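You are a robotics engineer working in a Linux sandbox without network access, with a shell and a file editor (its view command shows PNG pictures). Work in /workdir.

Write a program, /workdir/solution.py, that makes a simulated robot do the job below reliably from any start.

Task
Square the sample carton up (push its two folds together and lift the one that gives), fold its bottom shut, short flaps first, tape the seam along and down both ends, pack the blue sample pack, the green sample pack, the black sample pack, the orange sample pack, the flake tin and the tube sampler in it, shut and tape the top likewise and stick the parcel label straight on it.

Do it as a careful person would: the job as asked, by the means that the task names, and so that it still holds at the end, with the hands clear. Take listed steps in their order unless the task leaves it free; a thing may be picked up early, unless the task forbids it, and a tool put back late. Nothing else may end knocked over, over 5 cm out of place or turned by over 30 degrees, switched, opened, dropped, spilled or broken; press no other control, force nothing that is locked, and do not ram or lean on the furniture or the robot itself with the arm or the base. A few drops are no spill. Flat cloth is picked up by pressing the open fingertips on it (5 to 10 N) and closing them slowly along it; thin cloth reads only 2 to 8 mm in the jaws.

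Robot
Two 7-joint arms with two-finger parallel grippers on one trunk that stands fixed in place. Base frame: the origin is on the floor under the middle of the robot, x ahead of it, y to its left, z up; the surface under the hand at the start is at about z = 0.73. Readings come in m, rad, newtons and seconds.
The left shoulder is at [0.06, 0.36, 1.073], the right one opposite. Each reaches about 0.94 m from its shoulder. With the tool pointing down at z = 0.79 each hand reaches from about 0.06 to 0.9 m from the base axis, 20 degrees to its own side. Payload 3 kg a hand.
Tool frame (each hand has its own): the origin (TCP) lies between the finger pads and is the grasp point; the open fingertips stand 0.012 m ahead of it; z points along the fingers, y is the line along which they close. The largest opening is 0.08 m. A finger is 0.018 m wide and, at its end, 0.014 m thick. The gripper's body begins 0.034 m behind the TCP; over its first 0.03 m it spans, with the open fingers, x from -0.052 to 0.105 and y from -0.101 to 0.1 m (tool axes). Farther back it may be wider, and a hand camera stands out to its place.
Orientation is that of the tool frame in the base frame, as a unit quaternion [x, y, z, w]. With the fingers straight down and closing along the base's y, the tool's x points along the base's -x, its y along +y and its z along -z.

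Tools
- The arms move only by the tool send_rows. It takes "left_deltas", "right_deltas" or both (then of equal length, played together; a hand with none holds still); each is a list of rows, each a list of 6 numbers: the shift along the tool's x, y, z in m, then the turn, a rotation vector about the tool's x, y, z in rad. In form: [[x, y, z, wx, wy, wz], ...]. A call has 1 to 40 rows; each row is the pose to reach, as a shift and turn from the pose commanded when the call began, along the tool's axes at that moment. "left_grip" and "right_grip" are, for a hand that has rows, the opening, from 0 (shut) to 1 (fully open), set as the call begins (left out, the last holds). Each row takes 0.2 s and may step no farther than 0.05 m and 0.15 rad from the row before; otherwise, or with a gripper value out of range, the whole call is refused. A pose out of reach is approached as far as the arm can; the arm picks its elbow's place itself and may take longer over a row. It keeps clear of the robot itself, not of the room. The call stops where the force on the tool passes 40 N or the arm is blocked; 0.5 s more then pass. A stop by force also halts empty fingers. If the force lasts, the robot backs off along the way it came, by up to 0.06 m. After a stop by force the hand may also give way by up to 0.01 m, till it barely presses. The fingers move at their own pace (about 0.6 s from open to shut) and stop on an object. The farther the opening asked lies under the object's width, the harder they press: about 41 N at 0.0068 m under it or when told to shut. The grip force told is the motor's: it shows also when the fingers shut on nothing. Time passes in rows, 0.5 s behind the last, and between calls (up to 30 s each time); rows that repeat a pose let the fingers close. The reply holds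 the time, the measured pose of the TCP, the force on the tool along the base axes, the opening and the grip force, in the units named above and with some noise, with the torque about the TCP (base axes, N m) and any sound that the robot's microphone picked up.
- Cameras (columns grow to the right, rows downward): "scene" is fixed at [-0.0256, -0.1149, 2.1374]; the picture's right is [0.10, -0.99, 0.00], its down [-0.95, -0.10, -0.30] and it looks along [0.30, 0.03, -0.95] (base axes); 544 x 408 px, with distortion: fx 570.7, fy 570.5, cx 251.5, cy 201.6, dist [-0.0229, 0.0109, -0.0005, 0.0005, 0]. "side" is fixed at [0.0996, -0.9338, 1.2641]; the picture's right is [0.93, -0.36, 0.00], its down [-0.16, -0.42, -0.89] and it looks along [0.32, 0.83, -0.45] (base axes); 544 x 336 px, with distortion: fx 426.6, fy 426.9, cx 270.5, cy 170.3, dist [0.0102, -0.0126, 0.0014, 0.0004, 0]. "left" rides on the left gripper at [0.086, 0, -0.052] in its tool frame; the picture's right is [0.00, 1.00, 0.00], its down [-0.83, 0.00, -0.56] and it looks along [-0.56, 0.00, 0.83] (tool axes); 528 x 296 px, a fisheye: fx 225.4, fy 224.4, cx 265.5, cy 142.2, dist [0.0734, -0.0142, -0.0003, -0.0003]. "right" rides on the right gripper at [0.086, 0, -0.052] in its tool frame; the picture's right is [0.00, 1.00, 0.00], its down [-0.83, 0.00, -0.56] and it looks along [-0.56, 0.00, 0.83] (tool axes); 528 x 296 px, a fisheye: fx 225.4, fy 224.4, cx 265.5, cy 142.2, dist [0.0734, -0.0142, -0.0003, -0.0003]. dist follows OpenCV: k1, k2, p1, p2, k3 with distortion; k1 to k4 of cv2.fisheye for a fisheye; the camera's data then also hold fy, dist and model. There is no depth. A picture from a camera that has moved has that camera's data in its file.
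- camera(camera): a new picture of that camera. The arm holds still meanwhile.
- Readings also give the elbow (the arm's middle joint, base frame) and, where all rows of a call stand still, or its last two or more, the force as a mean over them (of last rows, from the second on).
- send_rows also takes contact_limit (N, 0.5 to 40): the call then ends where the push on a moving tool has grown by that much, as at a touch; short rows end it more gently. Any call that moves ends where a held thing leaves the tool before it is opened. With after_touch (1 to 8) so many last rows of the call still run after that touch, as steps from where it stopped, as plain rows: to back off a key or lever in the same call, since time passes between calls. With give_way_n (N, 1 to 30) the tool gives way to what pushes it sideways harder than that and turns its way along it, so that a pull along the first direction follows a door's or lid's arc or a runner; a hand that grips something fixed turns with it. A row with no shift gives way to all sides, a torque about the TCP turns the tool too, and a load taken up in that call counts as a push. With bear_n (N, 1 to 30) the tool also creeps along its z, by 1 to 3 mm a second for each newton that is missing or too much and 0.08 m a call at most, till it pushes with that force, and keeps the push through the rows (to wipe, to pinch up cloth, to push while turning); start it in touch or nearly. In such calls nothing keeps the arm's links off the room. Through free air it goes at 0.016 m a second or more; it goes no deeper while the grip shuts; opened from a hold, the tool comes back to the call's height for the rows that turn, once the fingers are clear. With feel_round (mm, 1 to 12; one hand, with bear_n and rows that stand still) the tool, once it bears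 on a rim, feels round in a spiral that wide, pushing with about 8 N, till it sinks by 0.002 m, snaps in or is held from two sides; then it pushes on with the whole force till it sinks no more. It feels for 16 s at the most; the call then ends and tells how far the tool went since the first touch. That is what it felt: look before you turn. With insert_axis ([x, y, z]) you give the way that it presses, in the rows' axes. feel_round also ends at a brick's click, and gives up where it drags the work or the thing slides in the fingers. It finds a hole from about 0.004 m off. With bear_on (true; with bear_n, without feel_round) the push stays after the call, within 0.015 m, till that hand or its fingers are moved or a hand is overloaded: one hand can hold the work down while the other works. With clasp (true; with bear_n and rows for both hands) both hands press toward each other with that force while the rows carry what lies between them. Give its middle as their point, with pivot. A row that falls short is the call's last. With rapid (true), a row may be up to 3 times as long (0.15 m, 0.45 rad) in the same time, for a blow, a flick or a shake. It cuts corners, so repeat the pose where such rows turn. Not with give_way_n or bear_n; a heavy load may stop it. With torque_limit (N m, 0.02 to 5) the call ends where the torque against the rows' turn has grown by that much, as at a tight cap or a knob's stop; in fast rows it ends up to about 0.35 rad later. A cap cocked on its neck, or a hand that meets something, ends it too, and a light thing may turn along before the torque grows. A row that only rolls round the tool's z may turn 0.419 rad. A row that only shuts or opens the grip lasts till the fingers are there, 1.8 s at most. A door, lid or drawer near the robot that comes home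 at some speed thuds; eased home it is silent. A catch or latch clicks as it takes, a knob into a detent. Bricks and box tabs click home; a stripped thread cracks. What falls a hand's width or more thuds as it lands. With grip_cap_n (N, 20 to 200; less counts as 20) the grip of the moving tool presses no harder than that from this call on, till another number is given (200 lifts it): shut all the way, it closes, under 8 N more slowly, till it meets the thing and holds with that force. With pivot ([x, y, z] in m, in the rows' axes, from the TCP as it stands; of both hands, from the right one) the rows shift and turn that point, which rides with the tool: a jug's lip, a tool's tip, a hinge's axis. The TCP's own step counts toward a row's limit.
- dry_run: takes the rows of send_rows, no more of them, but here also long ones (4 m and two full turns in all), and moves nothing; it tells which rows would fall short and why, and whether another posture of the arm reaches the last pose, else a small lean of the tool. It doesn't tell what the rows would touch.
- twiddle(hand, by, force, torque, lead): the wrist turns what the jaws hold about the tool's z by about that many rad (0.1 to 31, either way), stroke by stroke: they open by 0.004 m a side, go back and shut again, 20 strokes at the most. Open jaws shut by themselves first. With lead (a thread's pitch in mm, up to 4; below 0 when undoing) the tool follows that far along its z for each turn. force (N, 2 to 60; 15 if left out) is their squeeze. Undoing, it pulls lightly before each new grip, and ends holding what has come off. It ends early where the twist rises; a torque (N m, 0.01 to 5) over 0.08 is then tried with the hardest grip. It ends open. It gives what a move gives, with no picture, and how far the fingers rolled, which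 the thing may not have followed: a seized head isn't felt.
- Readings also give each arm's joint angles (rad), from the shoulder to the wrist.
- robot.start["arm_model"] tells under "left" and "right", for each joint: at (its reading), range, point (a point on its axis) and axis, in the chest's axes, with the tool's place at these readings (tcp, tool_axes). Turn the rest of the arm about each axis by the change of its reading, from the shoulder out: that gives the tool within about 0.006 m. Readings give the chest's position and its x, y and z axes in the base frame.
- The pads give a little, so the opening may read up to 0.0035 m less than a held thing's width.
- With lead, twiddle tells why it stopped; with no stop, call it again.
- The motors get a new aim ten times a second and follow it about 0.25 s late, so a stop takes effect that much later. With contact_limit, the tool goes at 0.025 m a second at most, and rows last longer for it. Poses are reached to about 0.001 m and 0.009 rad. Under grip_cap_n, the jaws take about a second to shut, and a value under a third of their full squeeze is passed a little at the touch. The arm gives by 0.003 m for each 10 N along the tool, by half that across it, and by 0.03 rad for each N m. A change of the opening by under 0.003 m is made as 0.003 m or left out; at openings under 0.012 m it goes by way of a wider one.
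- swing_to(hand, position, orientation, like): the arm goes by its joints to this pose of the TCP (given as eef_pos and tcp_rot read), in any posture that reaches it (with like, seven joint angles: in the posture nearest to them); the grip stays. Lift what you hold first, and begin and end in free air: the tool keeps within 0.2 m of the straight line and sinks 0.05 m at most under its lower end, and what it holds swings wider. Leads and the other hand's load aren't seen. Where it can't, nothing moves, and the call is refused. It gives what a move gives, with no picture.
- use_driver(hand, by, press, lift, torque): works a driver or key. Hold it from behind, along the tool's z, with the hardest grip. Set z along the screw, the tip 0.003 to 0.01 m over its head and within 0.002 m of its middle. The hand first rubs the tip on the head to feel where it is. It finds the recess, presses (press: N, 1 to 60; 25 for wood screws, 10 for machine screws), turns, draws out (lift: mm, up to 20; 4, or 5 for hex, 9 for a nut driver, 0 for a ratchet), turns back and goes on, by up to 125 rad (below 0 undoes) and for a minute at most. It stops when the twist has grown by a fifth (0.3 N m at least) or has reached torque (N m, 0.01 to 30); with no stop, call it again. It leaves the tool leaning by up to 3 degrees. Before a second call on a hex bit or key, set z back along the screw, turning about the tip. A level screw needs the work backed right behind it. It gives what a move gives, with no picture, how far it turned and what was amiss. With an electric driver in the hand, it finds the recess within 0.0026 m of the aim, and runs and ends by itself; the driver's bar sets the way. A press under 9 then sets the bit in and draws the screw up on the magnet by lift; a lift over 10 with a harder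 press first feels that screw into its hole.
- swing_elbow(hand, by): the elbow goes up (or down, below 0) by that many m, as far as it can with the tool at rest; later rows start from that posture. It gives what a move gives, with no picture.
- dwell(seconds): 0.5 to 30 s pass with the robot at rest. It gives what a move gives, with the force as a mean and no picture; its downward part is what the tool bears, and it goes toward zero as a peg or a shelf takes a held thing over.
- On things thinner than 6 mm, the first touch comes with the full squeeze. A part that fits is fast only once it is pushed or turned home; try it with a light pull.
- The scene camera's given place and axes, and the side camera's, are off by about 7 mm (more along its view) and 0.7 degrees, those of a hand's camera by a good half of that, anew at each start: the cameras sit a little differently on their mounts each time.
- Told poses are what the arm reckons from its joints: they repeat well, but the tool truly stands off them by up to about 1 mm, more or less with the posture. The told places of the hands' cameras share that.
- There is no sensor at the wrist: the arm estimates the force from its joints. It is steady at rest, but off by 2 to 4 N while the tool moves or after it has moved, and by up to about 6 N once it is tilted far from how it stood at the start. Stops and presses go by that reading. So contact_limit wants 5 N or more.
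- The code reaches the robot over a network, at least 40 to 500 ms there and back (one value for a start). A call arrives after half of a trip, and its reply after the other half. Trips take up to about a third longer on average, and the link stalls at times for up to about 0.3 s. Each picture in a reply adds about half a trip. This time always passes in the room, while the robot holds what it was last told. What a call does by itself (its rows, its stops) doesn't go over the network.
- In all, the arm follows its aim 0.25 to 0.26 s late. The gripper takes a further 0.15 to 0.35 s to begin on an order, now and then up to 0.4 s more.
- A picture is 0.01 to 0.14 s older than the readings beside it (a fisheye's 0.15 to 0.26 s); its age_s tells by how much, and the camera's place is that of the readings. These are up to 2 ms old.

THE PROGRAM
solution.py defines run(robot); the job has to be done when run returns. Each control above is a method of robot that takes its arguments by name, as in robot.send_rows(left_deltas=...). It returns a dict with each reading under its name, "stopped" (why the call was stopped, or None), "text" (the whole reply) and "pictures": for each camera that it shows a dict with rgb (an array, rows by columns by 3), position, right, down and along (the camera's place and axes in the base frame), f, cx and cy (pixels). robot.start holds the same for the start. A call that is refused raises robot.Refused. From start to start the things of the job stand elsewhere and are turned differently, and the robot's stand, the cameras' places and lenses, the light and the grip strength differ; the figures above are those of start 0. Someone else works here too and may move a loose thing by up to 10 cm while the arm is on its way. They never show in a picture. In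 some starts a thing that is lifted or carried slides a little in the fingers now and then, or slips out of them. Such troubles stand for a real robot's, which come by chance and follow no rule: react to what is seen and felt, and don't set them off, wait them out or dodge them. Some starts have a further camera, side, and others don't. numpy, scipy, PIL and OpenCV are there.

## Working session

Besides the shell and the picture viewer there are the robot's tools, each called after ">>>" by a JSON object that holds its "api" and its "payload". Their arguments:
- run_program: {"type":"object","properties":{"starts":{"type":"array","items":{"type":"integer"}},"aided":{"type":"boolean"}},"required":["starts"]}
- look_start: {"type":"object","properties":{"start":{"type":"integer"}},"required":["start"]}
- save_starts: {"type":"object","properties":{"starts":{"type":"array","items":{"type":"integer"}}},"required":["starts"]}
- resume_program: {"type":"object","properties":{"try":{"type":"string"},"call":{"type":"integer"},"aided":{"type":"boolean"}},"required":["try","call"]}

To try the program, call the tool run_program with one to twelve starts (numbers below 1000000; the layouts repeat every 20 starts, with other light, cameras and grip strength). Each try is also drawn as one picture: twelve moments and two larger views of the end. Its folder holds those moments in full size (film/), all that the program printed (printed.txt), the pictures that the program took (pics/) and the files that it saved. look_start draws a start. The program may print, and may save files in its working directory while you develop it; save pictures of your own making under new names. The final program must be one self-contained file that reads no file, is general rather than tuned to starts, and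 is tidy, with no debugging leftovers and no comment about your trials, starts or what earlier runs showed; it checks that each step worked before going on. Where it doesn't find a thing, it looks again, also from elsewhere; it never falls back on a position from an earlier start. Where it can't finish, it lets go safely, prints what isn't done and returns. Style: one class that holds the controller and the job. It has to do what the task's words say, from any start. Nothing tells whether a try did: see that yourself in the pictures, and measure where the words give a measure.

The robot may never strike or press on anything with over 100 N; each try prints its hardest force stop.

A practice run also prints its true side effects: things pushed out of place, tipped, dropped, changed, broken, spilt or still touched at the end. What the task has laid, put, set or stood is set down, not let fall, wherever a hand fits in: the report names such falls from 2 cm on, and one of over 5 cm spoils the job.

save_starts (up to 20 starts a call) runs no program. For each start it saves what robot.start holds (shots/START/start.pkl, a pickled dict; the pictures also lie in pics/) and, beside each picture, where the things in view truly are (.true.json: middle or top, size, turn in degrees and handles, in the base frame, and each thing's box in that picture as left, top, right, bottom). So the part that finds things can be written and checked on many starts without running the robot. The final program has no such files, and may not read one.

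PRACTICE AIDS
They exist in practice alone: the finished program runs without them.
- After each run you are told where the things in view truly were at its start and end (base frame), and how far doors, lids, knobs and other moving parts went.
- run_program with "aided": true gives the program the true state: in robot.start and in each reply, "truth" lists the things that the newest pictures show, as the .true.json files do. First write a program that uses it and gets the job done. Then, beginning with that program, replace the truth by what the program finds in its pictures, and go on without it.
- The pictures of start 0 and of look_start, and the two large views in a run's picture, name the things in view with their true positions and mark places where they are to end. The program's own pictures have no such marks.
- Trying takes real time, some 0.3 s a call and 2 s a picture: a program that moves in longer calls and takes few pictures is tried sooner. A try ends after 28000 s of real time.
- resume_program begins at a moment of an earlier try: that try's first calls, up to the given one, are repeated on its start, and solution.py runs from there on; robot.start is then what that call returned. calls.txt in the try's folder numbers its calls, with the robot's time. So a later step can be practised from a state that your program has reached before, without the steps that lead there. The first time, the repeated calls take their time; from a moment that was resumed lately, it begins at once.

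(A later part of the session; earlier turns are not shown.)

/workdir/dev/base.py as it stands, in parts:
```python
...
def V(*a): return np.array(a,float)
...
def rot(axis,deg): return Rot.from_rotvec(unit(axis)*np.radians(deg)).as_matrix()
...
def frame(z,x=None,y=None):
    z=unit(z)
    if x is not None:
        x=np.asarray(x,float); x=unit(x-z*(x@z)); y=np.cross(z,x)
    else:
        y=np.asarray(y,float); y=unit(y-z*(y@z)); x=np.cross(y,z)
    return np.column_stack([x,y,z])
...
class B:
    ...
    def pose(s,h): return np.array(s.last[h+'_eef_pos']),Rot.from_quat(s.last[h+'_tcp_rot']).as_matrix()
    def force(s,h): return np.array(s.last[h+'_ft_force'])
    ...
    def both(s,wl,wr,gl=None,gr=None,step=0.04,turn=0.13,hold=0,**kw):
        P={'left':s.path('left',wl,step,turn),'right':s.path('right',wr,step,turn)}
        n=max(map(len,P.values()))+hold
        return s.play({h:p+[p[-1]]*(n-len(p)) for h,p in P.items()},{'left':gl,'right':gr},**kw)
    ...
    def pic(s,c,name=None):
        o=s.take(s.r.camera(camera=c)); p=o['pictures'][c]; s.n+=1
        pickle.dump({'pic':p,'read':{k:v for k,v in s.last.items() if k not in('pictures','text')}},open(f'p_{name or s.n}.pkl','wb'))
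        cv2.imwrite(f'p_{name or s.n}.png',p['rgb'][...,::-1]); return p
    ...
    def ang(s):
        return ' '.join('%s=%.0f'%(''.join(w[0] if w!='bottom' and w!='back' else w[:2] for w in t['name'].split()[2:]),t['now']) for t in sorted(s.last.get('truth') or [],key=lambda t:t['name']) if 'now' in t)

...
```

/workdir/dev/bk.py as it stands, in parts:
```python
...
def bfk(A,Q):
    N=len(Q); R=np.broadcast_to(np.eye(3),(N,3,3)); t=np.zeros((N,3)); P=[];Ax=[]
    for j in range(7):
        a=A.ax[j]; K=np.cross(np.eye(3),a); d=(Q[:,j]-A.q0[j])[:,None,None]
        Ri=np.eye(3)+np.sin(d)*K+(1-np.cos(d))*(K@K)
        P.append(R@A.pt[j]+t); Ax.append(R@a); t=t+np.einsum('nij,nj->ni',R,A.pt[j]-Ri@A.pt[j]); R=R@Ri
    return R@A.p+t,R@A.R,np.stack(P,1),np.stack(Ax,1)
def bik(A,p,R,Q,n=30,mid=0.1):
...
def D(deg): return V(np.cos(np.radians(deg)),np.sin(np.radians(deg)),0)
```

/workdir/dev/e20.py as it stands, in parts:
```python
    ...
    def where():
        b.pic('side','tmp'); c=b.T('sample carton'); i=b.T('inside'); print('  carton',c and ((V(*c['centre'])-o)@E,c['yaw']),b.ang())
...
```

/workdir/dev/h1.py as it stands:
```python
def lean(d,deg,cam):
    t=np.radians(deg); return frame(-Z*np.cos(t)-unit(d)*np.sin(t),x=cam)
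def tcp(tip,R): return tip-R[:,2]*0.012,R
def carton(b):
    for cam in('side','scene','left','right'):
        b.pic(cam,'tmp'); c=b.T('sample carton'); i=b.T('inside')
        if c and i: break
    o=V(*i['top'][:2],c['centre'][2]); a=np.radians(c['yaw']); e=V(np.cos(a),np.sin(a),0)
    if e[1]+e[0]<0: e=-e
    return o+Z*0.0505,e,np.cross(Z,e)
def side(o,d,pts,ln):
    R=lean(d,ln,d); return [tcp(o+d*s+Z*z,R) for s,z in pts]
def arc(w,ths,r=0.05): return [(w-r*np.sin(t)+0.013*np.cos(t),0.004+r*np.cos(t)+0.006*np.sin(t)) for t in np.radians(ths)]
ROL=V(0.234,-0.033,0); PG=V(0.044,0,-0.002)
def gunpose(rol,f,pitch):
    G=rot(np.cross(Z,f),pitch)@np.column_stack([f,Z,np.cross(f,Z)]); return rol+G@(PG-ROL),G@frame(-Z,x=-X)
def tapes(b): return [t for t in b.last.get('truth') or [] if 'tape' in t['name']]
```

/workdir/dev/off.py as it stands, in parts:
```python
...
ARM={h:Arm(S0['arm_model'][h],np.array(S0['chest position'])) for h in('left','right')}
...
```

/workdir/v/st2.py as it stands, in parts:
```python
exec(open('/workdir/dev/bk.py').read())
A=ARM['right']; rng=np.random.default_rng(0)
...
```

```bash
cd /workdir; cat dev/kin.py dev/bk.py dev/off.py dev/mk.sh dev/mont.py dev/e27.py
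```

```text
class Arm:
    def __init__(s,m,chest):
        s.q0=np.array(m['at']); s.lo,s.hi=np.array(m['range']).T
        s.pt=np.array(m['point'])+chest; s.ax=np.array([unit(a) for a in m['axis']])
        s.p=np.array(m['tcp'])+chest; s.R=np.array(m['tool_axes']).T
    def fk(s,q):
        R=np.eye(3); t=np.zeros(3); P=[];A=[]
        Rs=Rot.from_rotvec(s.ax*(q-s.q0)[:,None]).as_matrix()
        for Ri,pt,ax in zip(Rs,s.pt,s.ax):
            P.append(R@pt+t); A.append(R@ax); t=t+R@(pt-Ri@pt); R=R@Ri
        return R@s.p+t,R@s.R,np.array(P),np.array(A)
    def ik(s,p,R,q,n=60,mid=0.1):
        q=np.array(q,float); c=(s.lo+s.hi)/2; w=(s.hi-s.lo)/2
        for i in range(n):
            pp,RR,P,A=s.fk(q); e=np.r_[p-pp,0.3*rv(R@RR.T)]
            J=np.vstack([np.cross(A,pp-P).T,0.3*A.T]); Ji=J.T@np.linalg.inv(J@J.T+1e-4*np.eye(6))
            x=(q-c)/w; dq=Ji@e+(np.eye(7)-Ji@J)@(-mid*x**5*3)
            q=np.clip(q+dq*min(1,0.3/(np.abs(dq).max()+1e-9)),s.lo,s.hi)
            if np.linalg.norm(e)<3e-4 and i>n//6: break
        return q,np.linalg.norm(e),np.minimum(q-s.lo,s.hi-q)
HAND=np.array([[0,y,-0.056,0.023] for y in np.linspace(-0.08,0.08,7)]+[[0,y,-0.08,0.028] for y in np.linspace(-0.072,0.072,5)]+
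  [[-0.033,0,-0.066,0.024],[0.092,0,-0.069,0.024],[0.055,0,-0.09,0.014],[0,0,-0.115,0.045],[0,0,-0.15,0.048],[0,0.06,-0.14,0.028],[0,-0.06,-0.14,0.028],[0,0,-0.2,0.05],[0,0,-0.24,0.046],[0,0,0.002,0.012],[0,0,-0.02,0.018]])
def balls(A,q):
    p,R,P,Ax=A.fk(q); out=[np.c_[p+HAND[:,:3]@R.T,HAND[:,3]]]
    w,e,sh=P[5],P[3],P[1]
    L=[(w,0.055),(w+Ax[5]*0.05,0.055),(w-Ax[5]*0.05,0.055),(e,0.065),(e+Ax[3]*0.06,0.06),(e-Ax[3]*0.06,0.06),(sh,0.08),(sh+Ax[1]*0.07,0.07),(sh-Ax[1]*0.07,0.07),(sh-Z*0.12,0.07),(sh-Z*0.22,0.08)]
    k=P[3]+(P[4]-P[3])-Ax[4]*((P[4]-P[3])@Ax[4])
    L+=[(w+(k-w)*t,0.075 if t<0.5 else 0.062) for t in (0.2,0.4,0.6,0.8,1)]+[(sh+(P[2]-sh)*t,0.062) for t in (0.4,0.7,1)]
    out.append([[*c,r] for c,r in L]); return np.vstack(out)
def gap(a,b): return (np.linalg.norm(a[:,None,:3]-b[None,:,:3],axis=2)-a[:,None,3]-b[None,:,3]).min()
exec(open('/workdir/dev/off.py').read()); exec(open('/workdir/dev/h1.py').read())
def bfk(A,Q):
    N=len(Q); R=np.broadcast_to(np.eye(3),(N,3,3)); t=np.zeros((N,3)); P=[];Ax=[]
    for j in range(7):
        a=A.ax[j]; K=np.cross(np.eye(3),a); d=(Q[:,j]-A.q0[j])[:,None,None]
        Ri=np.eye(3)+np.sin(d)*K+(1-np.cos(d))*(K@K)
        P.append(R@A.pt[j]+t); Ax.append(R@a); t=t+np.einsum('nij,nj->ni',R,A.pt[j]-Ri@A.pt[j]); R=R@Ri
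    return R@A.p+t,R@A.R,np.stack(P,1),np.stack(Ax,1)
def bik(A,p,R,Q,n=30,mid=0.1):
    Q=Q.copy(); c=(A.lo+A.hi)/2; w=(A.hi-A.lo)/2
    for i in range(n):
        pp,RR,P,Ax=bfk(A,Q); e=np.c_[p-pp,0.3*Rot.from_matrix(R@RR.transpose(0,2,1)).as_rotvec()]
        J=np.concatenate([np.cross(Ax,pp[:,None]-P),0.3*Ax],2).transpose(0,2,1)
        Ji=J.transpose(0,2,1)@np.linalg.inv(J@J.transpose(0,2,1)+1e-4*np.eye(6))
        g=-mid*3*((Q-c)/w)**7*(i<n-4)
        dq=np.einsum('nij,nj->ni',Ji,e-np.einsum('nij,nj->ni',J,g))+g
        Q=np.clip(Q+dq*np.minimum(1,0.3/(np.abs(dq).max(1,keepdims=True)+1e-9)),A.lo,A.hi)
    return Q,np.linalg.norm(e,axis=1),np.minimum(Q-A.lo,A.hi-Q)
def stroke(o,e,p0=108,p1=35,p2=52):
    pts=[(0.131,-0.05,p0),(0.131,0,p0),(0.11,0.013,85),(0.05,0.013,65),(-0.02,0.013,50),(-0.11,0.013,p1+5),(-0.131,0,p1),(-0.131,-0.05,p1),(-0.131,-0.05,p2)]
    return [gunpose(o+e*s+Z*z,e,p) for s,z,p in pts]
def D(deg): return V(np.cos(np.radians(deg)),np.sin(np.radians(deg)),0)
exec(open('/workdir/dev/base.py').read()); exec(open('/workdir/dev/cam.py').read())
def L(run,n): 
    import glob
    return pickle.load(open(glob.glob(f'/workdir/runs/{run}_*/p_{n}.pkl')[0],'rb'))['pic']
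def topview(pic,x0,x1,y0,y1,z,res=0.0005,g=0.02):
    # image right = +x, image up = +y
    im=plan(pic,V(x0,y1,z),X,-Y,int((x1-x0)/res),int((y1-y0)/res),res)[...,::-1].copy()
    for x in np.arange(np.ceil(x0/g)*g,x1,g):
        u=int(round((x-x0)/res)); cv2.line(im,(u,0),(u,im.shape[0]),(255,255,0),1) if 0 else None; cv2.putText(im,'%.2f'%x,(u-14,10),0,0.35,(0,255,255),1)
        for y in np.arange(np.ceil(y0/g)*g,y1,g):
            v=int(round((y1-y)/res)); cv2.circle(im,(u,v),1,(255,255,0),-1); cv2.putText(im,'%.2f'%y,(0,v+4),0,0.35,(0,255,255),1)
    return im
exec(open('/workdir/dev/kin.py').read())
S0=pickle.load(open('/workdir/shots/0/start.pkl','rb'))
ARM={h:Arm(S0['arm_model'][h],np.array(S0['chest position'])) for h in('left','right')}
def track(h,poses,q=None,sub=6):
    A=ARM[h]; q=A.q0.copy() if q is None else q; p,R=A.fk(q)[:2]; out=[]
    for p1,R1 in poses:
        w=rv(R.T@R1); worst=0
        for k in range(1,sub+1):
            q,e,m=A.ik(p+(p1-p)*k/sub,R@Rot.from_rotvec(w*k/sub).as_matrix(),q,n=25); worst=max(worst,e)
        out.append((q,worst,m)); p,R=p1,R1
    return out
#!/bin/bash
cd /workdir/dev; cat base.py "$@" > ../solution.py; python3 -m py_compile ../solution.py
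import sys,cv2,numpy as np
# mont.py out cols scale files...
out,cols,sc=sys.argv[1],int(sys.argv[2]),float(sys.argv[3])
ims=[cv2.imread(f) for f in sys.argv[4:]]
ims=[cv2.resize(i,None,fx=sc,fy=sc,interpolation=cv2.INTER_CUBIC if sc>1 else cv2.INTER_AREA) for i in ims]
h=max(i.shape[0] for i in ims); w=max(i.shape[1] for i in ims)
W=np.zeros((h*((len(ims)+cols-1)//cols),w*cols,3),np.uint8)
for k,i in enumerate(ims):
    cv2.putText(i,sys.argv[4+k].split('/')[-1][:-4],(4,14),0,0.5,(0,255,255),1)
    W[k//cols*h:k//cols*h+i.shape[0],k%cols*w:k%cols*w+i.shape[1]]=i
cv2.imwrite(out,W)
def D(deg): return V(np.cos(np.radians(deg)),np.sin(np.radians(deg)),0)
def view(T,az,tilt,d):
    R=lean(D(az),tilt,D(az)); return T-R@CAM_R[:,2]*d-R@CAM_P,R
def run(robot):
    b=B(robot); out=[]
    def shot(c,tag):
        o=b.take(robot.camera(camera=c)); out.append((tag,c,o['pictures'][c],o.get('truth')))
    b.both([(V(0.3,0.6,1.1),DOWN)],[(V(0.3,-0.65,1.1),DOWN)],hold=1)
    for c in('scene','side'):
        if c in robot.start['pictures']: shot(c,'park')
    l=V(*b.truth['parcel label']['centre'][:2],0.76); TL=l+V(-0.03,0.78,0); TR=l+V(-0.02,0.06,0); C=l+V(-0.02,0.43,-0.03)
    for k,(al,ar,tilt,d) in enumerate(((180,180,0,0.3),(255,110,0,0.3),(110,255,0,0.3),(110,255,-30,0.28))):
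        b.both([view(TL,al,tilt,d)],[view(TR,ar,tilt,d)],hold=1,turn=0.14); shot('left',k); shot('right',k)
    b.both([view(C,100,0,0.42)],[view(C,265,0,0.42)],hold=1); shot('left','c'); shot('right','c')
    pickle.dump({'shots':out,'truth':b.truth},open('survey.pkl','wb'))
```

```bash
cd /workdir/dev; for f in e2 e4 e10 e15 e17 e18 e22 e23 e24 e25 e26; do echo "#### $f"; cat $f.py; done
```

```text
#### e2
def run(robot):
    b=B(robot)
    c=b.truth['sample carton']; a=np.radians(c['yaw']); u=V(np.cos(a),np.sin(a),0); v=np.cross(Z,u); o=V(*c['centre'][:2],0.73)
    print(u,v)
    RL=frame(-Z,x=-u); RR=rot(v,-10)@frame(-Z,x=u); print(RR)
    tipL=o-u*(0.115+0.016); tipR=o+u*(0.275+0.017)-v*0.02
    def T(tip,R): return tip-R[:,2]*0.012
    b.both([(T(tipL+Z*0.15,RL),RL)],[(T(tipR+Z*0.15,RR),RR)],gl=0.8,gr=0.4)
    b.both([(T(tipL+Z*0.03,RL),RL)],[(T(tipR+Z*0.03,RR),RR)],hold=2); b.rep('above')
    b.go('left',T(tipL-Z*0.005,RL),contact_limit=6); b.rep('Ltouch')
    b.go('left',b.pose('left')[0]+Z*0.002,hold=2); b.rep('Lup')
    b.go('right',T(tipR+Z*0.004,RR),contact_limit=6,hold=2); b.rep('Rdown')
    b.pic('right','r0'); b.pic('left','l0')
    for k in range(12):
        b.go('right',b.cmd['right'][0]-u*0.002,hold=2); b.rep(f'push{k}'); b.tr('wall')
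        if b.force('right')@u>12: break
    b.pic('side','s0'); b.pic('right','r1')
    p0=b.cmd['right'][0]
    for th in (3,6,10,15,22,30,45,60,75,90):
        t=np.radians(th); R=rot(v,-10)@frame(-Z,x=u)
        b.go('right',p0+0.16*(u*(np.cos(t)-1)+Z*np.sin(t)),step=0.008,hold=2); b.rep(f'th{th}'); b.tr('wall')
        if th in(15,45,90): b.pic('side',f's{th}'); b.pic('right',f'r{th}')
#### e4
def run(robot):
    b=B(robot)
    b.pic('side')
    b.go('left',b.cmd['left'][0]+V(0,0.02,0.01),step=0.005,hold=3)
    b.go('left',b.cmd['left'][0]+V(0,0.03,0.03),step=0.02)
    b.go('left',b.cmd['left'][0]+V(0,0.25,0.15),step=0.03)
    def th(): return b.truth['sample carton left wall']['now']
    c=b.truth['sample carton']; a=np.radians(c['yaw']); u=V(np.cos(a),np.sin(a),0)
    t0=np.radians(th()); p0=b.cmd['right'][0]
    def arc(d,ex=0):
        t=np.radians(d); return p0+0.16*(u*(np.cos(t)-np.cos(t0))+Z*(np.sin(t)-np.sin(t0)))-Z*ex
    for d in (110,115,120,125,130,135,140,145,150):
        b.go('right',arc(d,0.002),step=0.005,hold=2); b.rep(f'th{d}',['right']); print('   ',th(),b.truth['sample carton']['centre'])
    b.pic('side','s1')
    for d in (145,140,130,120,110):
        b.go('right',arc(d,0.0),step=0.005,hold=2); b.rep(f'th{d}',['right']); print('   ',th(),b.truth['sample carton']['centre'])
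    for k in range(4):
        b.go('right',b.cmd['right'][0]+V(0,-0.015,0.012),step=0.005,hold=3); b.rep('b',['right']); print('   ',th(),b.truth['sample carton']['centre'])
    b.go('right',b.cmd['right'][0]+V(0,-0.05,0.1))
    b.take(robot.dwell(seconds=3)); print('   ',th(),b.truth['sample carton']['centre'])
    b.pic('side','s2')
#### e10
def run(robot):
    b=B(robot)
    b.pic('side'); c=b.T('sample carton'); print(c, b.ang())
    a=np.radians(c['yaw']); u=V(np.cos(a),np.sin(a),0); v=np.cross(Z,u); o=V(*c['centre'][:2],0.73)
    t=b.T('back bottom flap'); print(t)
    g=V(*t['centre'])-v*0.02
    R=frame(v,x=u)
    b.go('right',g+Z*0.13+v*0.05-u*0.1,rot(u,-60)@R,grip=0.4); b.go('right',g+Z*0.11-u*0.1,R); b.go('right',g-v*0.04-u*0.05+Z*0.1,R);b.go('right',g-v*0.06,R,hold=2); b.rep('pre',['right']); print(b.last['right_joint angles'])
    b.go('right',g,R,step=0.015,hold=2); b.grip('right',0,n=6); b.rep('pinch',['right']); print(b.ang())
    b.pic('side','s0')
    # carton centre rides with the hand
    cc=o+Z*0.083; d=g-cc
    W=V(0.46,-0.11,0.73)
    for k,(th,zz) in enumerate(((0,0.03),(30,0.09),(60,0.11),(90,0.09))):
        Q=rot(u,-th); b.go('right',cc+Z*zz+Q@d,Q@R,step=0.02,turn=0.1,hold=3); b.rep(f'th{th}',['right']); b.pic('side',f's{k+1}'); print(b.ang(),b.T('sample carton'))
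    Q=rot(u,-90); cc=o+Z*0.1305
    b.go('right',cc+Z*0.002+Q@d,Q@R,step=0.01,hold=3); b.rep('down',['right']); b.grip('right',0.4)
    b.go('right',b.cmd['right'][0]+Z*0.1); b.pic('side','s5'); print(b.ang()); 
    print(b.T('sample carton'),b.T('back wall'))
#### e15
def run(robot):
    b=B(robot)
    o,e,n=carton(b); print(o,e,b.ang()); E=np.c_[e,n,Z]
    def st(tag): print(tag,b.ang(),'FL',(b.force('left')@E).round(1),'FR',(b.force('right')@E).round(1),b.last['stopped'] or '')
    def side(d,pts,ln):
        R=lean(d,ln,d); return [tcp(o+d*s+Z*z,R) for s,z in pts]
    def two(d,pts,ln,**kw): return b.both(side(d,pts,ln),side(-d,pts,ln),**kw)
    def arc(w,ths,r=0.05): return [(w-r*np.sin(t)+0.013*np.cos(t),0.004+r*np.cos(t)+0.006*np.sin(t)) for t in np.radians(ths)]
    two(n,[(0.12,0.15)],20,gl=0.6,gr=0.6)
    two(n,[(0.055,0.11),(0.055,0.062)],20,step=0.02)
    two(n,[(0.09,0.055),(0.115,0.04),(0.13,0.02),(0.135,0.0),(0.13,-0.01)],20,step=0.008,hold=5); st('spread')
    two(n,[(0.135,0.13)],20,hold=2); st('rest'); o,e,n=carton(b); print(o,e)
    two(e,[(0.15,0.14),(0.14,0.055)],15)
    two(e,[(0.1,0.05),(0.08,0.04),(0.072,0.02),(0.072,0.0)],15,step=0.008,hold=3); st('short')
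    for z in (-0.01,-0.016,-0.022,-0.028):
        two(e,[(0.074,z)],15,step=0.004,hold=3); st(f'short{z}')
    b.pic('side','s0')
    two(e,[(0.09,0.06),(0.14,0.14)],15,hold=2); st('rest'); o,e,n=carton(b); print(o,e)
    RH=frame(-Z,x=n)
    b.both([tcp(o+n*0.035+Z*0.12,RH)],side(-n,[(0.2,0.14)],30),gl=1)
    b.go('left',*tcp(o+n*0.035+Z*0.04,RH)); b.go('left',*tcp(o+n*0.035,RH),step=0.008,hold=3); st('held'); b.pic('side','s1')
    b.way('right',side(-n,[(0.18,0.03)],30))
    for ths in ((-45,-30,-15,0),(15,30,45),(60,75,85),(90,93)):
        b.way('right',side(-n,arc(0.08,ths),30),step=0.008,hold=3); st(f'A{ths[-1]}')
    b.pic('side','s2')
    b.way('left',[tcp(o+n*0.045+Z*0.09,RH)]+side(n,[(0.2,0.12),(0.18,0.03)],30),grip=0.6); st('pre'); o,e,n=carton(b); print(o,e)
    for ths in ((-45,-30,-15,0),(15,30,45),(60,75,85),(90,93)):
        b.way('left',side(n,arc(0.08,ths),30),step=0.008,hold=3); st(f'B{ths[-1]}')
    b.pic('side','s3'); b.take(robot.dwell(seconds=10))
    two(n,[(0.05,0.05),(0.1,0.14)],30,hold=3); st('rest'); b.pic('side','s4')
    b.go('right',V(0.42,-0.40,1.0),DOWN); b.pic('scene','c0'); b.pic('left','l0')
    o,e,n=carton(b); print(o,e)
#### e17
def run(robot):
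    b=B(robot)
    o,e,n=carton(b); print(o,e,b.ang()); E=np.c_[e,n,Z]
    def st(tag): print(tag,b.ang(),'FL',(b.force('left')@E).round(1),'FR',(b.force('right')@E).round(1),b.last['stopped'] or '')
    def two(d,pts,ln,**kw): return b.both(side(o,d,pts,ln),side(o,-d,pts,ln),**kw)
    two(e,[(0.14,0.14)],15); two(n,[(0.18,0.14),(0.17,0.035)],0)
    two(n,[(0.13,0.04),(0.11,0.045),(0.093,0.06)],0,step=0.008,hold=3); st('0')
    for th in (5,10,15,20,25,30,40):
        two(n,arc(0.08,(th,),0.06),min(th,25),step=0.002,hold=3); st(th)
        if b.last['stopped']: return
    two(n,arc(0.08,(60,75,85,90),0.045),30,step=0.006,hold=3); st(90)
    two(n,arc(0.08,(94,),0.045),30,step=0.006,hold=3); st(94)
    b.pic('side','s3'); b.take(robot.dwell(seconds=8))
    two(n,[(0.05,0.05),(0.1,0.14)],30,hold=3); st('rest'); b.pic('side','s4')
    b.go('right',V(0.42,-0.40,1.0),DOWN); b.pic('scene','c0'); b.pic('left','l0')
    o,e,n=carton(b); print(o,e)
#### e18
def run(robot):
    b=B(robot)
    o,e,n=carton(b); print(o,e,b.ang()); E=np.c_[e,n,Z]
    def st(tag): print(tag,b.ang(),'FL',(b.force('left')@E).round(1),'FR',(b.force('right')@E).round(1),b.last['stopped'] or '')
    RL=lean(-e,15,-e)
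    b.go('left',*tcp(o-e*0.085+Z*0.1,RL),grip=0.7); b.go('left',*tcp(o-e*0.085+Z*0.012,RL),step=0.008,hold=1)
    b.go('left',hold=12,bear_n=15,bear_on=True); st('bear'); print((b.pose('left')[0]-o)@E)
    b.pic('scene'); g=b.truth['red tape gun']; a=np.radians(g['yaw']); ex=V(np.cos(a),np.sin(a),0); ey=np.cross(Z,ex); H=V(*g['handles'][0])
    G0=np.column_stack([ex,ey,Z]); R=frame(-Z,x=-ex); p=H+G0@PG
    b.go('right',p+Z*0.07,R,grip=0.6); b.go('right',p,R,step=0.015,hold=3)
    b.grip('right',0,n=7)
    b.way('right',[(p+Z*0.07,R),(p+V(0.1,0.03,0.3),R)],step=0.02,hold=2); b.rep('up',['right']); b.pic('right','h0')
    rol=o+e*0.15
    b.go('right',*gunpose(rol+Z*0.08-n*0.05,e,92),step=0.03,turn=0.1,hold=2); b.rep('up45',['right']); print(b.last['right_joint angles'])
    rol=o+e*0.14-Z*0.05
    b.way('right',[gunpose(rol+Z*0.08,e,92),gunpose(rol,e,92)],step=0.02,hold=3); f0=b.force('right'); b.pic('side','s0'); b.pic('right','h1'); st('near')
    for k in range(12):
        rol=rol-e*0.002; b.go('right',*gunpose(rol,e,92),hold=3); f=(b.force('right')-f0)@E; print((rol-o)@E,f.round(1))
        if f[0]>5: break
    b.pic('side','s1'); b.pic('right','h2'); print(tapes(b))
    for k in range(4):
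        rol=rol+Z*0.0125; b.go('right',*gunpose(rol,e,92),step=0.003,hold=3); f=(b.force('right')-f0)@E; print((rol-o)@E,f.round(1))
    b.pic('side','s2'); b.pic('right','h3'); b.pic('left','l3'); print(tapes(b),b.ang())
#### e22
def run(robot):
    b=B(robot)
    o=V(0.451,-0.12,0.9115); e=V(np.cos(np.radians(49)),np.sin(np.radians(49)),0); n=np.cross(Z,e); E=np.c_[e,n,Z]
    def rol():
        p,R=b.pose('right'); G=R@frame(-Z,x=-X).T; return p-G@(PG-ROL)
    def st(tag): print(tag,((rol()-o)@E).round(4),'FR',(b.force('right')@E).round(1),b.last['stopped'] or '')
    def press(d,F,way=None):
        kw=dict(bear_n=F,insert_axis=[float(v) for v in b.cmd['right'][1].T@d])
        return b.way('right',way,step=0.007,**kw) if way else b.go('right',hold=12,**kw)
    RL=frame(lean(n,30,n)[:,2],x=-e)
    def hold(s):
        b.go('left',*tcp(o+e*s+n*0.02+Z*0.05,RL)); b.go('left',*tcp(o+e*s+n*0.02+Z*0.01,RL),step=0.01,hold=1); b.go('left',hold=12,bear_n=20,bear_on=True)
    hold(-0.05)
    for pt,z in ((92,-0.08),(102,-0.07),(115,-0.06)):
        b.go('right',*gunpose(o+e*0.14+Z*z,e,pt),step=0.02,hold=2); st(('free',pt))
        b.go('right',*gunpose(o+e*0.121+Z*z,e,pt),step=0.004,hold=2); st('on')
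        b.go('right',*gunpose(o+e*0.121+Z*(z+0.035),e,pt),step=0.007,hold=2); st('rolled')
    b.go('right',*gunpose(o+e*0.15-Z*0.025,e,100),step=0.01); st('off')
    b.go('right',*gunpose(o+e*0.15+Z*0.06,e,90),step=0.02); st('off')
    b.go('left',b.pose('left')[0]+Z*0.04); b.go('left',b.pose('left')[0]+n*0.2)
    b.way('right',[gunpose(o+Z*0.06,e,60),gunpose(o-e*0.145+Z*0.05,e,35)]); st('over')
    hold(0.07)
    b.go('right',*gunpose(o-e*0.145-Z*0.005,e,35),step=0.02,hold=2); st('free')
    press(e,7); st('bear')
    s=(rol()-o)@e; press(e,7,[gunpose(o+e*s-Z*0.055,e,35)]); st('down')
    s=(rol()-o)@e
    for pt in (44,48,52,56):
        b.go('right',*gunpose(o+e*s-Z*0.055,e,pt),turn=0.05,hold=2); st(pt)
        if 'snap' in b.last['text']: break
    b.go('right',*gunpose(o-e*0.16-Z*0.05,e,45),step=0.01); b.go('right',*gunpose(o-e*0.16+Z*0.1,e,60),step=0.02,hold=2); b.pic('side','s0')
    b.go('left',b.pose('left')[0]+Z*0.06); b.go('left',*tcp(o+e*0.27+Z*0.02,frame(-Z,x=-e)@rot(Y,0)));b.go('left',*tcp(o+e*0.3+Z*0.04,lean(e,35,-e))); b.pic('left','l0')
#### e23
def run(robot):
    b=B(robot)
    o=V(0.454,-0.123,0.9115); e=V(np.cos(np.radians(50)),np.sin(np.radians(50)),0); n=np.cross(Z,e); E=np.c_[e,n,Z]
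    def rol():
        p,R=b.pose('right'); G=R@frame(-Z,x=-X).T; return p-G@(PG-ROL)
    def st(tag): print(tag,((rol()-o)@E).round(4),'FR',(b.force('right')@E).round(1),b.last['stopped'] or '')
    def press(d,F,way=None):
        kw=dict(bear_n=F,insert_axis=[float(v) for v in b.cmd['right'][1].T@d])
        return b.way('right',way,step=0.007,**kw) if way else b.go('right',hold=12,**kw)
    RL=frame(lean(n,30,n)[:,2],x=-e)
    def hold(s):
        b.go('left',*tcp(o+e*s+n*0.02+Z*0.05,RL)); b.go('left',*tcp(o+e*s+n*0.02+Z*0.01,RL),step=0.01,hold=1); b.go('left',hold=12,bear_n=20,bear_on=True)
    b.go('left',*tcp(o+e*0.28+Z*0.1,lean(e,55,-e))); b.pic('left','l0')
    b.go('left',*tcp(o+e*0.15+Z*0.1,RL))
    hold(0.07)
    b.go('right',*gunpose(o-e*0.138-Z*0.008,e,35),step=0.02,hold=2); st('free'); f0=b.force('right')@e
    s=-0.134
    for k in range(8):
        s+=0.002; b.go('right',*gunpose(o+e*s-Z*0.008,e,35),hold=2); st('s')
        if f0-b.force('right')@e>5: break
    for z in (-0.03,-0.06):
        b.go('right',*gunpose(o+e*s+Z*z,e,35),step=0.007,hold=2); st('w')
    for pt in (40,44,48,52,56):
        b.go('right',*gunpose(o+e*s-Z*0.06,e,pt),turn=0.05,hold=2); st(pt)
        if 'snap' in b.last['text']: break
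    b.go('right',*gunpose(o-e*0.16-Z*0.05,e,45),step=0.01); b.go('right',*gunpose(o-e*0.16+Z*0.1,e,60),step=0.02,hold=2); b.pic('side','s0')
#### e24
def run(robot):
    b=B(robot)
    b.go('left',b.pose('left')[0]+Z*0.06); b.go('left',V(0.45,0.2,1.05))
    a=np.radians(-8); ex=V(np.cos(a),np.sin(a),0); ey=np.cross(Z,ex); H=V(0.414,-0.408,0.759)
    G0=np.column_stack([ex,ey,Z]); R=frame(-Z,x=-ex); p=H+G0@PG
    b.go('right',b.pose('right')[0]+V(0.12,0,0)); b.go('right',p+Z*0.25+X*0.05,R,turn=0.1); b.go('right',p+Z*0.012,R,step=0.03,hold=2); b.rep('above',['right'])
    b.go('right',p-Z*0.001,R,step=0.003,hold=2); b.rep('down',['right']); b.grip('right',0.7); b.go('right',p+Z*0.15)
    L=V(0.47,-0.57,0.805)
    R=frame(V(np.cos(1.0),0,-np.sin(1.0)),x=Y)
    b.go('right',L+V(-0.02,0,0.12),frame(-Z,x=Y),grip=1); b.pic('right','h0')
    b.go('right',L+V(-0.03,0,0.06),R); b.pic('right','h1'); b.pic('side','s1'); print(b.last['right_joint angles'])
    b.go('right',L-R[:,2]*0.03,R,grip=0.5); b.pic('right','h2'); b.pic('side','s2'); print(b.T('parcel label'),b.T('red tape gun'))
#### e25
def run(robot):
    b=B(robot)
    def lab(tag,name=None):
        b.pic('side',name or 'tmp'); t=b.T('parcel label'); print(tag,t and {k:v for k,v in t.items() if k not in('name','box')},b.force('right'),b.last['right_opening'])
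    tip=V(0.49,-0.57,0.805); R=frame(V(np.cos(1.0),0,-np.sin(1.0)),x=Y)
    b.go('right',*tcp(tip-R[:,2]*0.04,R),grip=0.7,hold=2); b.go('right',*tcp(tip,R),step=0.01,hold=2); b.pic('right','h0')
    b.grip('right',0,n=6); lab('shut','s0'); b.pic('right','h1')
    b.go('right',*tcp(tip+V(-0.005,0,0.03),R),step=0.005,hold=2); lab('up3','s1')
    b.go('right',*tcp(tip+V(0.0,0,0.07),R),step=0.005,hold=2); lab('up7','s2')
    b.go('right',*tcp(tip+V(0.0,0,0.15),R),step=0.01,hold=2); lab('up15','s3'); b.pic('right','h2')
#### e26
def run(robot):
    b=B(robot)
    o=V(0.456,-0.124,0.9138); e=V(np.cos(np.radians(49)),np.sin(np.radians(49)),0); n=np.cross(Z,e); E=np.c_[e,n,Z]
    def lab(tag):
        b.pic('left',tag); t=b.T('parcel label'); print(tag,t and ((V(*t['centre'])-o)@E,t['yaw'],t['tilt'],np.array(t['foot_top_z'])-o[2]),(b.force('right')@E).round(1),b.last['right_opening'])
    b.swing('left',o+n*0.17+Z*0.09,lean(n,40,n)); b.grip('left',1,n=1)
    ph=np.radians(60); R=frame(e*np.cos(ph)-Z*np.sin(ph),x=n); end=o+e*0.057+n*0.042
    def at(deg,r=0.094,dz=0): t=np.radians(deg); return tcp(end+r*(-e*np.cos(t)+Z*np.sin(t))+Z*dz,R)
    b.go('right',b.pose('right')[0]+Z*0.12); b.go('right',*at(66,dz=0.03),hold=4); lab('a')
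    b.go('right',*at(66,dz=-0.002),step=0.006,hold=2); lab('b')
    b.way('right',[at(55),at(45),at(35)],step=0.008,hold=2); lab('c')
    b.way('right',[at(25),at(15),at(6,0.092)],step=0.008,hold=2); lab('d')
    b.go('right',b.cmd['right'][0]+Z*0.004,grip=0.15,hold=4); lab('e')
    b.go('right',b.cmd['right'][0]-e*0.03+Z*0.003,step=0.004,hold=2); lab('f')
    b.go('right',b.cmd['right'][0]-e*0.02+Z*0.05,step=0.006,hold=2); lab('g')
```

View /workdir/start0/pics/000_scene.png

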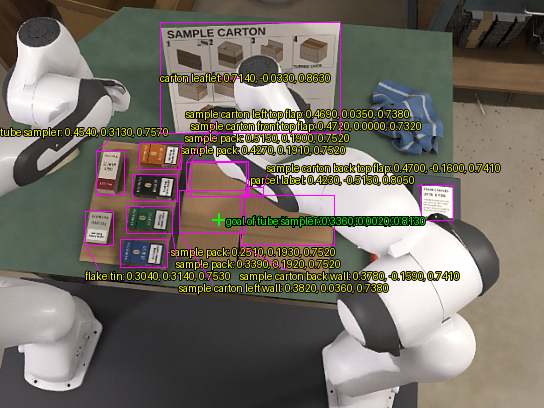

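```bash
cd /workdir/dev; cat > st1.py <<'E'
exec(open('/workdir/dev/bk.py').read())
import sys
A=ARM['right']; rng=np.random.default_rng(0)
def gp(rol,f,pitch,fwd,tilt):
    G=rot(np.cross(Z,f),pitch)@np.column_stack([f,Z,np.cross(f,Z)])
    return rol+G@(PG-ROL),G@lean(-X,tilt,X if fwd else -X)
PT=[(0.131,-0.06,89),(0.131,0.01,85),(0.05,0.013,70),(-0.04,0.013,55),(-0.125,0.013,42),(-0.131,-0.06,42),(-0.131,-0.06,51)]
Ws=[(0.42,-0.05),(0.5,-0.05),(0.58,-0.05),(0.66,-0.05)]; PS=list(range(-180,180,15)); S=14
for fwd,tilt in ((0,0),(1,0),(1,25)):
  print('fwd',fwd,'tilt',tilt); print('            ',' '.join('%4d'%p for p in PS))
  for W in Ws:
   for zr in (0.9115,0.835):
    P=[[gp(V(*W,zr)+D(ps)*s+Z*z,D(ps),pt,fwd,tilt) for ps in PS] for s,z,pt in PT]
    Q=A.lo+(A.hi-A.lo)*rng.uniform(0.15,0.85,(len(PS)*S,7)); Q[:,0]=rng.uniform(-1.5,1.5,len(Q)); Q[:,1]=rng.uniform(-0.8,1.2,len(Q))
    best=np.full(len(Q),9.0)
    for k,row in enumerate(P):
        p=np.repeat([r[0] for r in row],S,0); R=np.repeat([r[1] for r in row],S,0); Q0=Q
        Q,e,m=bik(A,p,R,Q,n=60 if k==0 else 20)
        mm=np.where(e<1e-3,m.min(1),-1)
        if k: mm=np.where(np.abs(Q-Q0).max(1)>0.9,-1,mm)
        _,_,J,_=bfk(A,Q); mm=np.where((J[:,3,2]>0.88)&(J[:,5,2]>0.85),mm,-1)
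        best=np.minimum(best,mm)
    b=best.reshape(len(PS),S).max(1)
    print(W,'B' if zr>0.9 else 'T',' '.join('   .' if v<0.03 else '%4.1f'%v for v in b))
E
time python3 st1.py
```

```text
fwd 0 tilt 0
             -180 -165 -150 -135 -120 -105  -90  -75  -60  -45  -30  -15    0   15   30   45   60   75   90  105  120  135  150  165
(0.42, -0.05) B    .    .  0.6  0.3  0.1    .  0.1    .    .    .    .    .    .    .  0.1  0.3  0.6  0.8  0.6  0.5  0.3  0.3    .    .
(0.42, -0.05) T    .    .  0.4  0.4  0.2    .    .    .    .    .    .    .    .    .  0.1  0.4  0.6  0.7  0.6  0.6  0.4  0.3    .    .
(0.5, -0.05) B    .    .    .  0.4  0.2  0.2  0.2    .    .    .    .  0.1  0.0    .  0.3  0.6  0.6    .    .    .    .    .    .    .
(0.5, -0.05) T    .    .    .  0.3  0.3  0.3  0.3    .    .    .    .  0.1    .  0.0  0.3  0.6  0.4    .    .    .    .    .    .    .
(0.58, -0.05) B    .    .    .    .  0.4  0.4  0.2    .    .    .    .  0.3  0.1  0.3  0.5    .    .    .    .    .    .    .    .    .
(0.58, -0.05) T    .    .    .    .  0.4  0.4  0.2    .    .    .    .  0.3  0.2  0.3  0.4    .    .    .    .    .    .    .    .    .
(0.66, -0.05) B    .    .    .    .    .  0.6  0.1    .    .    .  0.1  0.4  0.4    .    .    .    .    .    .    .    .    .    .    .
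(0.66, -0.05) T    .    .    .    .    .  0.5  0.2    .    .    .  0.1  0.5  0.4    .    .    .    .    .    .    .    .    .    .    .
fwd 1 tilt 0
             -180 -165 -150 -135 -120 -105  -90  -75  -60  -45  -30  -15    0   15   30   45   60   75   90  105  120  135  150  165
(0.42, -0.05) B    .    .  0.3  0.2    .    .    .    .    .    .    .    .    .    .    .  0.2  0.5  0.6  0.5  0.4    .    .    .    .
(0.42, -0.05) T    .    .  0.2  0.2    .    .    .    .    .    .    .    .    .    .    .  0.2  0.5  0.5  0.4  0.3  0.1    .    .    .
(0.5, -0.05) B    .    .    .  0.2  0.1  0.1    .    .    .    .    .    .    .    .  0.2  0.5  0.5    .    .    .    .    .    .    .
(0.5, -0.05) T    .    .    .  0.2  0.1  0.1    .    .    .    .    .    .    .    .  0.2  0.5  0.4    .    .    .    .    .    .    .
(0.58, -0.05) B    .    .    .    .  0.1    .    .    .    .    .    .  0.1  0.1  0.2  0.4    .    .    .    .    .    .    .    .    .
(0.58, -0.05) T    .    .    .    .    .  0.1    .    .    .    .    .  0.1  0.0  0.2  0.3    .    .    .    .    .    .    .    .    .
(0.66, -0.05) B    .    .    .    .    .  0.0    .    .    .    .    .    .  0.2    .    .    .    .    .    .    .    .    .    .    .
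(0.66, -0.05) T    .    .    .    .    .    .    .    .    .    .    .    .  0.1    .    .    .    .    .    .    .    .    .    .    .
fwd 1 tilt 25
             -180 -165 -150 -135 -120 -105  -90  -75  -60  -45  -30  -15    0   15   30   45   60   75   90  105  120  135  150  165
(0.42, -0.05) B    .    .    .    .    .    .    .  0.2  0.3  0.2  0.2  0.1    .    .    .    .  0.3  0.6  0.5  0.5  0.3    .    .    .
(0.42, -0.05) T    .    .    .    .    .    .    .  0.1    .  0.2  0.1    .    .    .    .    .  0.3  0.6  0.5  0.4  0.3    .    .    .
(0.5, -0.05) B    .    .    .    .    .  0.2  0.2  0.4  0.4  0.4  0.2    .    .    .    .  0.3  0.5  0.2    .    .    .    .    .    .
(0.5, -0.05) T    .    .    .    .    .  0.1  0.2    .  0.1  0.3  0.1    .    .    .    .  0.2  0.3  0.5    .    .    .    .    .    .
(0.58, -0.05) B    .    .    .    .    .  0.4  0.4  0.4  0.5  0.2  0.1    .  0.1  0.1  0.2    .    .    .    .    .    .    .    .    .
(0.58, -0.05) T    .    .    .    .    .  0.2    .  0.2  0.3  0.1    .    .  0.0  0.0  0.2    .    .    .    .    .    .    .    .    .
(0.66, -0.05) B    .    .    .    .    .    .  0.4    .  0.1  0.2    .  0.1  0.3    .    .    .    .    .    .    .    .    .    .    .
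(0.66, -0.05) T    .    .    .    .    .    .  0.2  0.2  0.3  0.2    .    .  0.2    .    .    .    .    .    .    .    .    .    .    .
real	0m12.183s
user	0m12.109s
sys	0m0.114s
```

```bash
cd /workdir; cat > dev/lay.py <<'E'
import json,glob,numpy as np
LAY=[]
for k in range(20):
    T={}
    for f in glob.glob(f'/workdir/shots/{k}/pics/*.true.json'):
        d=json.load(open(f)); d=d if isinstance(d,list) else d.get('things',d)
        for t in d: T.setdefault(t['name'],t)
    LAY.append(T)
E
cat > /tmp/a.py <<'E'
exec(open('/workdir/dev/lay.py').read())
for k,T in enumerate(LAY):
    def f(n):
        t=T.get(n); 
        return '%6.3f %6.3f %4.0f'%(*t.get('centre',t.get('top'))[:2],t.get('yaw',0)) if t else ' '*18
    print('%2d'%k,*['|'+f(n) for n in('sample carton','red tape gun','parcel label','carton leaflet','flake tin','tube sampler')])
print(set(n for T in LAY for n in T)); print(LAY[0]['carton leaflet'])
E
python3 /tmp/a.py; python3 dev/mont.py v/a.png 2 1.3 shots/4/pics/000_scene.png shots/13/pics/000_scene.png
```

```text
 0 | 0.381  0.001  -91 |                   | 0.423 -0.515  -90 | 0.714 -0.033  -82 | 0.304  0.314  -91 | 0.454  0.313  -91
 1 | 0.449  0.003  -93 |                   | 0.390 -0.509  -98 |                   | 0.358  0.326  -90 | 0.508  0.325  -90
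 2 | 0.380  0.000  -90 | 0.388 -0.342    3 | 0.447 -0.512  -93 | 0.716  0.093  -99 | 0.313  0.318  -88 | 0.463  0.324  -88
 3 | 0.492  0.034  -91 | 0.495 -0.306    2 | 0.504 -0.466  -87 |                   | 0.403  0.383  -93 | 0.552  0.376  -93
 4 | 0.516 -0.125  178 |                   | 0.439 -0.508  -93 | 0.777  0.061  -93 | 0.354  0.317  -87 | 0.503  0.326  -87
 5 | 0.396 -0.050  -84 |                   | 0.430 -0.560  -88 | 0.697 -0.020  -87 | 0.297  0.278  -88 | 0.447  0.283  -88
 6 | 0.462 -0.043  -86 | 0.509 -0.404   -8 | 0.527 -0.570  -89 |                   | 0.402  0.282  -90 | 0.552  0.282  -90
 7 | 0.489  0.108  -92 |                   | 0.508 -0.407  -93 | 0.751 -0.001  -92 | 0.365  0.425  -90 | 0.515  0.425  -90
 8 | 0.394 -0.003  -78 |                   | 0.431 -0.507  -92 | 0.725  0.002  -77 | 0.303  0.344  -91 | 0.453  0.340  -91
 9 | 0.627  0.044  -91 | 0.673 -0.291   -6 | 0.656 -0.461  -94 |                   | 0.567  0.373  -89 | 0.717  0.375  -89
10 | 0.502  0.091  -89 |                   | 0.545 -0.420  -91 |                   | 0.407  0.413  -87 | 0.556  0.422  -87
11 | 0.441  0.098  -83 |                   | 0.446 -0.411  -96 |                   | 0.346  0.424  -86 | 0.495  0.434  -86
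12 | 0.507  0.053 -103 | 0.456 -0.290   -6 | 0.509 -0.457  -94 |                   | 0.398  0.384  -91 | 0.548  0.381  -91
13 | 0.479  0.118  -85 |                   | 0.500 -0.420  -90 | 0.803  0.048  -92 | 0.423  0.445  -92 | 0.573  0.439  -92
14 | 0.430  0.050  -90 |                   | 0.454 -0.454  -89 | 0.771  0.033  -97 | 0.346  0.365  -88 | 0.496  0.370  -88
15 | 0.494  0.110  -89 | 0.504 -0.238   -4 | 0.498 -0.411  -91 |                   | 0.417  0.428  -92 | 0.567  0.424  -92
16 | 0.538  0.045  -84 |                   | 0.544 -0.460  -95 |                   | 0.459  0.382  -93 | 0.609  0.374  -93
17 | 0.611  0.047  -71 | 0.698 -0.286    0 | 0.680 -0.464  -91 |                   | 0.556  0.379  -88 | 0.705  0.385  -88
18 | 0.580  0.100  -90 | 0.600 -0.252    3 | 0.610 -0.413  -85 |                   | 0.508  0.418  -85 | 0.657  0.430  -85
19 | 0.524  0.113  -86 |                   | 0.518 -0.408  -89 |                   | 0.417  0.441  -89 | 0.567  0.445  -89
{'sample carton right bottom flap', 'sample carton front bottom flap', 'sample pack', 'sample carton', 'sample carton front top flap', 'parcel label', 'sample carton inside', 'sample carton right top flap', 'flake tin', 'sample carton back bottom flap', 'muslin', 'sample carton right wall', 'carton leaflet', 'sample carton back wall', 'tube sampler', 'sample board', 'sample carton left top flap', 'sample carton left bottom flap', 'sample carton back top flap', 'sample carton left wall', 'red tape gun'}
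{'name': 'carton leaflet', 'centre': [0.714, -0.033, 0.863], 'size': [0.42, 0.193, 0.265], 'yaw': -82.0, 'tilt': 0, 'foot_top_z': [0.73, 0.995], 'box': [291, 56, 454, 214]}
```

View /workdir/v/a.png

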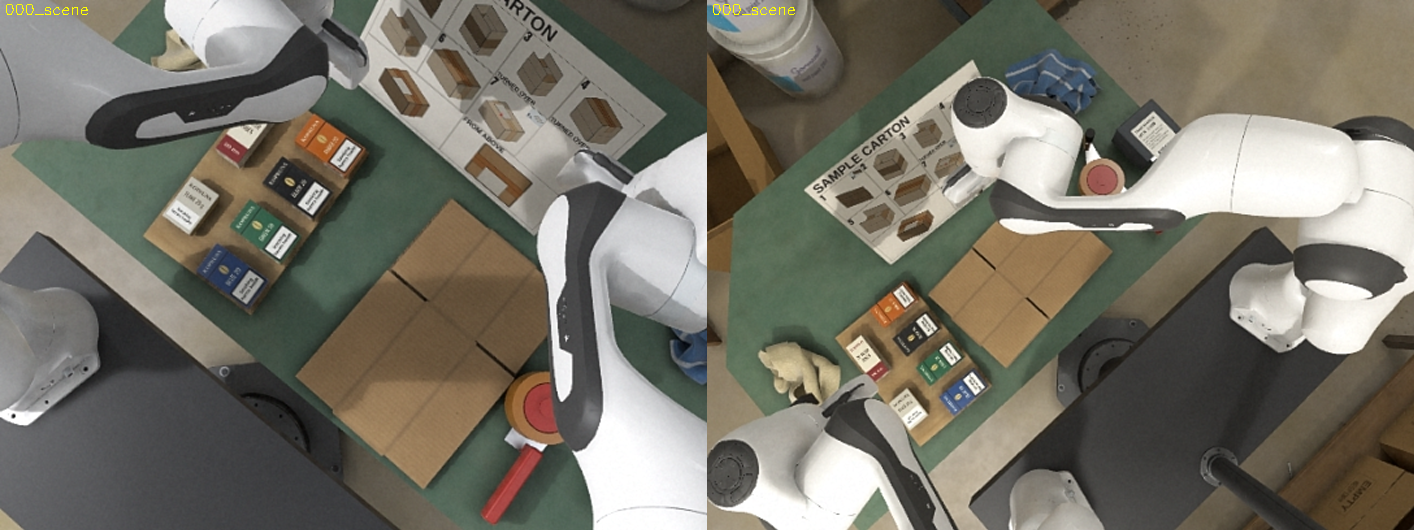

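```bash
cd /workdir/dev; cat > e28.py <<'E'
def run(robot):
    b=B(robot)
    b.pic('side'); c=b.T('sample carton'); print(c, b.ang())
    a=np.radians(c['yaw']); u=V(np.cos(a),np.sin(a),0); v=np.cross(Z,u); o=V(*c['centre'][:2],0.73+0.083); E=np.c_[u,v,Z]
    def st(tag): print(tag,'pL',(b.pose('left')[0]-o)@E,'pR',(b.pose('right')[0]-o)@E,'FL',(b.force('left')@E).round(1),'FR',(b.force('right')@E).round(1),b.last['stopped'] or '')
    def hand(sg,gap,c=o,Q=np.eye(3),th=-30):
        r=rot(u,-th)@Z; R=frame(-(sg*u+r),x=sg*u)
        return c+Q@(sg*u*(0.1183+0.015+gap)+Z*0.02),Q@R
    def two(args,**kw): return b.both([hand(-1,*a) for a in args],[hand(1,*a) for a in args],**kw)
    two([(0.05,o+Z*0.12),(0.012,o)],gl=0.7,gr=0.7,hold=2); st('pre')
    two([(0.002,o)],step=0.004,hold=2); st('near')
    b.both([(None,None)],[(None,None)],hold=8,bear_n=10,clasp=True); st('clasp')
    H={h:b.cmd[h] for h in('left','right')}
    def carry(way,**kw): return b.both(*[[(c+Q@(H[h][0]-o),Q@H[h][1]) for c,Q in way] for h in('left','right')],**kw)
    carry([(o+Z*(0.02+0.06*np.sin(np.radians(min(t,60)*1.5))),rot(u,-t)) for t in range(0,91,6)],hold=1,bear_n=10,clasp=True); st('turned')
    b.pic('side','s0'); print(b.T('sample carton'),b.ang()); print(b.last['text'][-900:])
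    carry([(o+Z*0.049,rot(u,-90))],step=0.008,hold=2,bear_n=10,clasp=True); st('down')
    b.both([(b.cmd['left'][0]-u*0.02,None)],[(b.cmd['right'][0]+u*0.02,None)],step=0.005)
    b.both([(b.cmd['left'][0]-u*0.03+Z*0.1,None)],[(b.cmd['right'][0]+u*0.03+Z*0.1,None)])
    b.pic('side','s1'); print(b.T('sample carton'),b.T('inside'),b.ang())
E
./mk.sh h1.py e28.py; ls ../runs | tr '\n' ' '
```

```text
002_start0 003_start6 004_start6 005_start6 006_start6 007_start0 008_start0 009_start0 010_start9 011_start6 012_start6 013_start6 014_start6 015_start6 016_start6 017_start6 018_start6 019_start6 020_start6 021_start6 022_start6 023_start6 024_start6 025_start6 026_start6 027_start6 028_start6 029_start6 030_start6 031_start6 032_start6 033_start0 033_start9 034_start12 034_start13 034_start17 034_start4 034_start5 034_start8 
```

>>> {"api": "resume_program", "payload": {"try": "005", "call": 62, "aided": true}}

```text
refused: try: one of 029_start6, 030_start6, 031_start6, 032_start6, 033_start9, 033_start0, 034_start17, 034_start4, 034_start12, 034_start8, 034_start5, 034_start13
```

```bash
cd /workdir; sed -n 60,64p runs/030_start6/calls.txt | cut -c1-150;  sed -n 60,64p runs/005_start6/calls.txt | cut -c1-150
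```

```text
60 79.6 s send_rows
61 83.2 s dwell
62 83.2 s camera
63 83.4 s camera
64 86.3 s send_rows
60 79.6 s send_rows
61 83.2 s dwell
62 83.2 s camera
```

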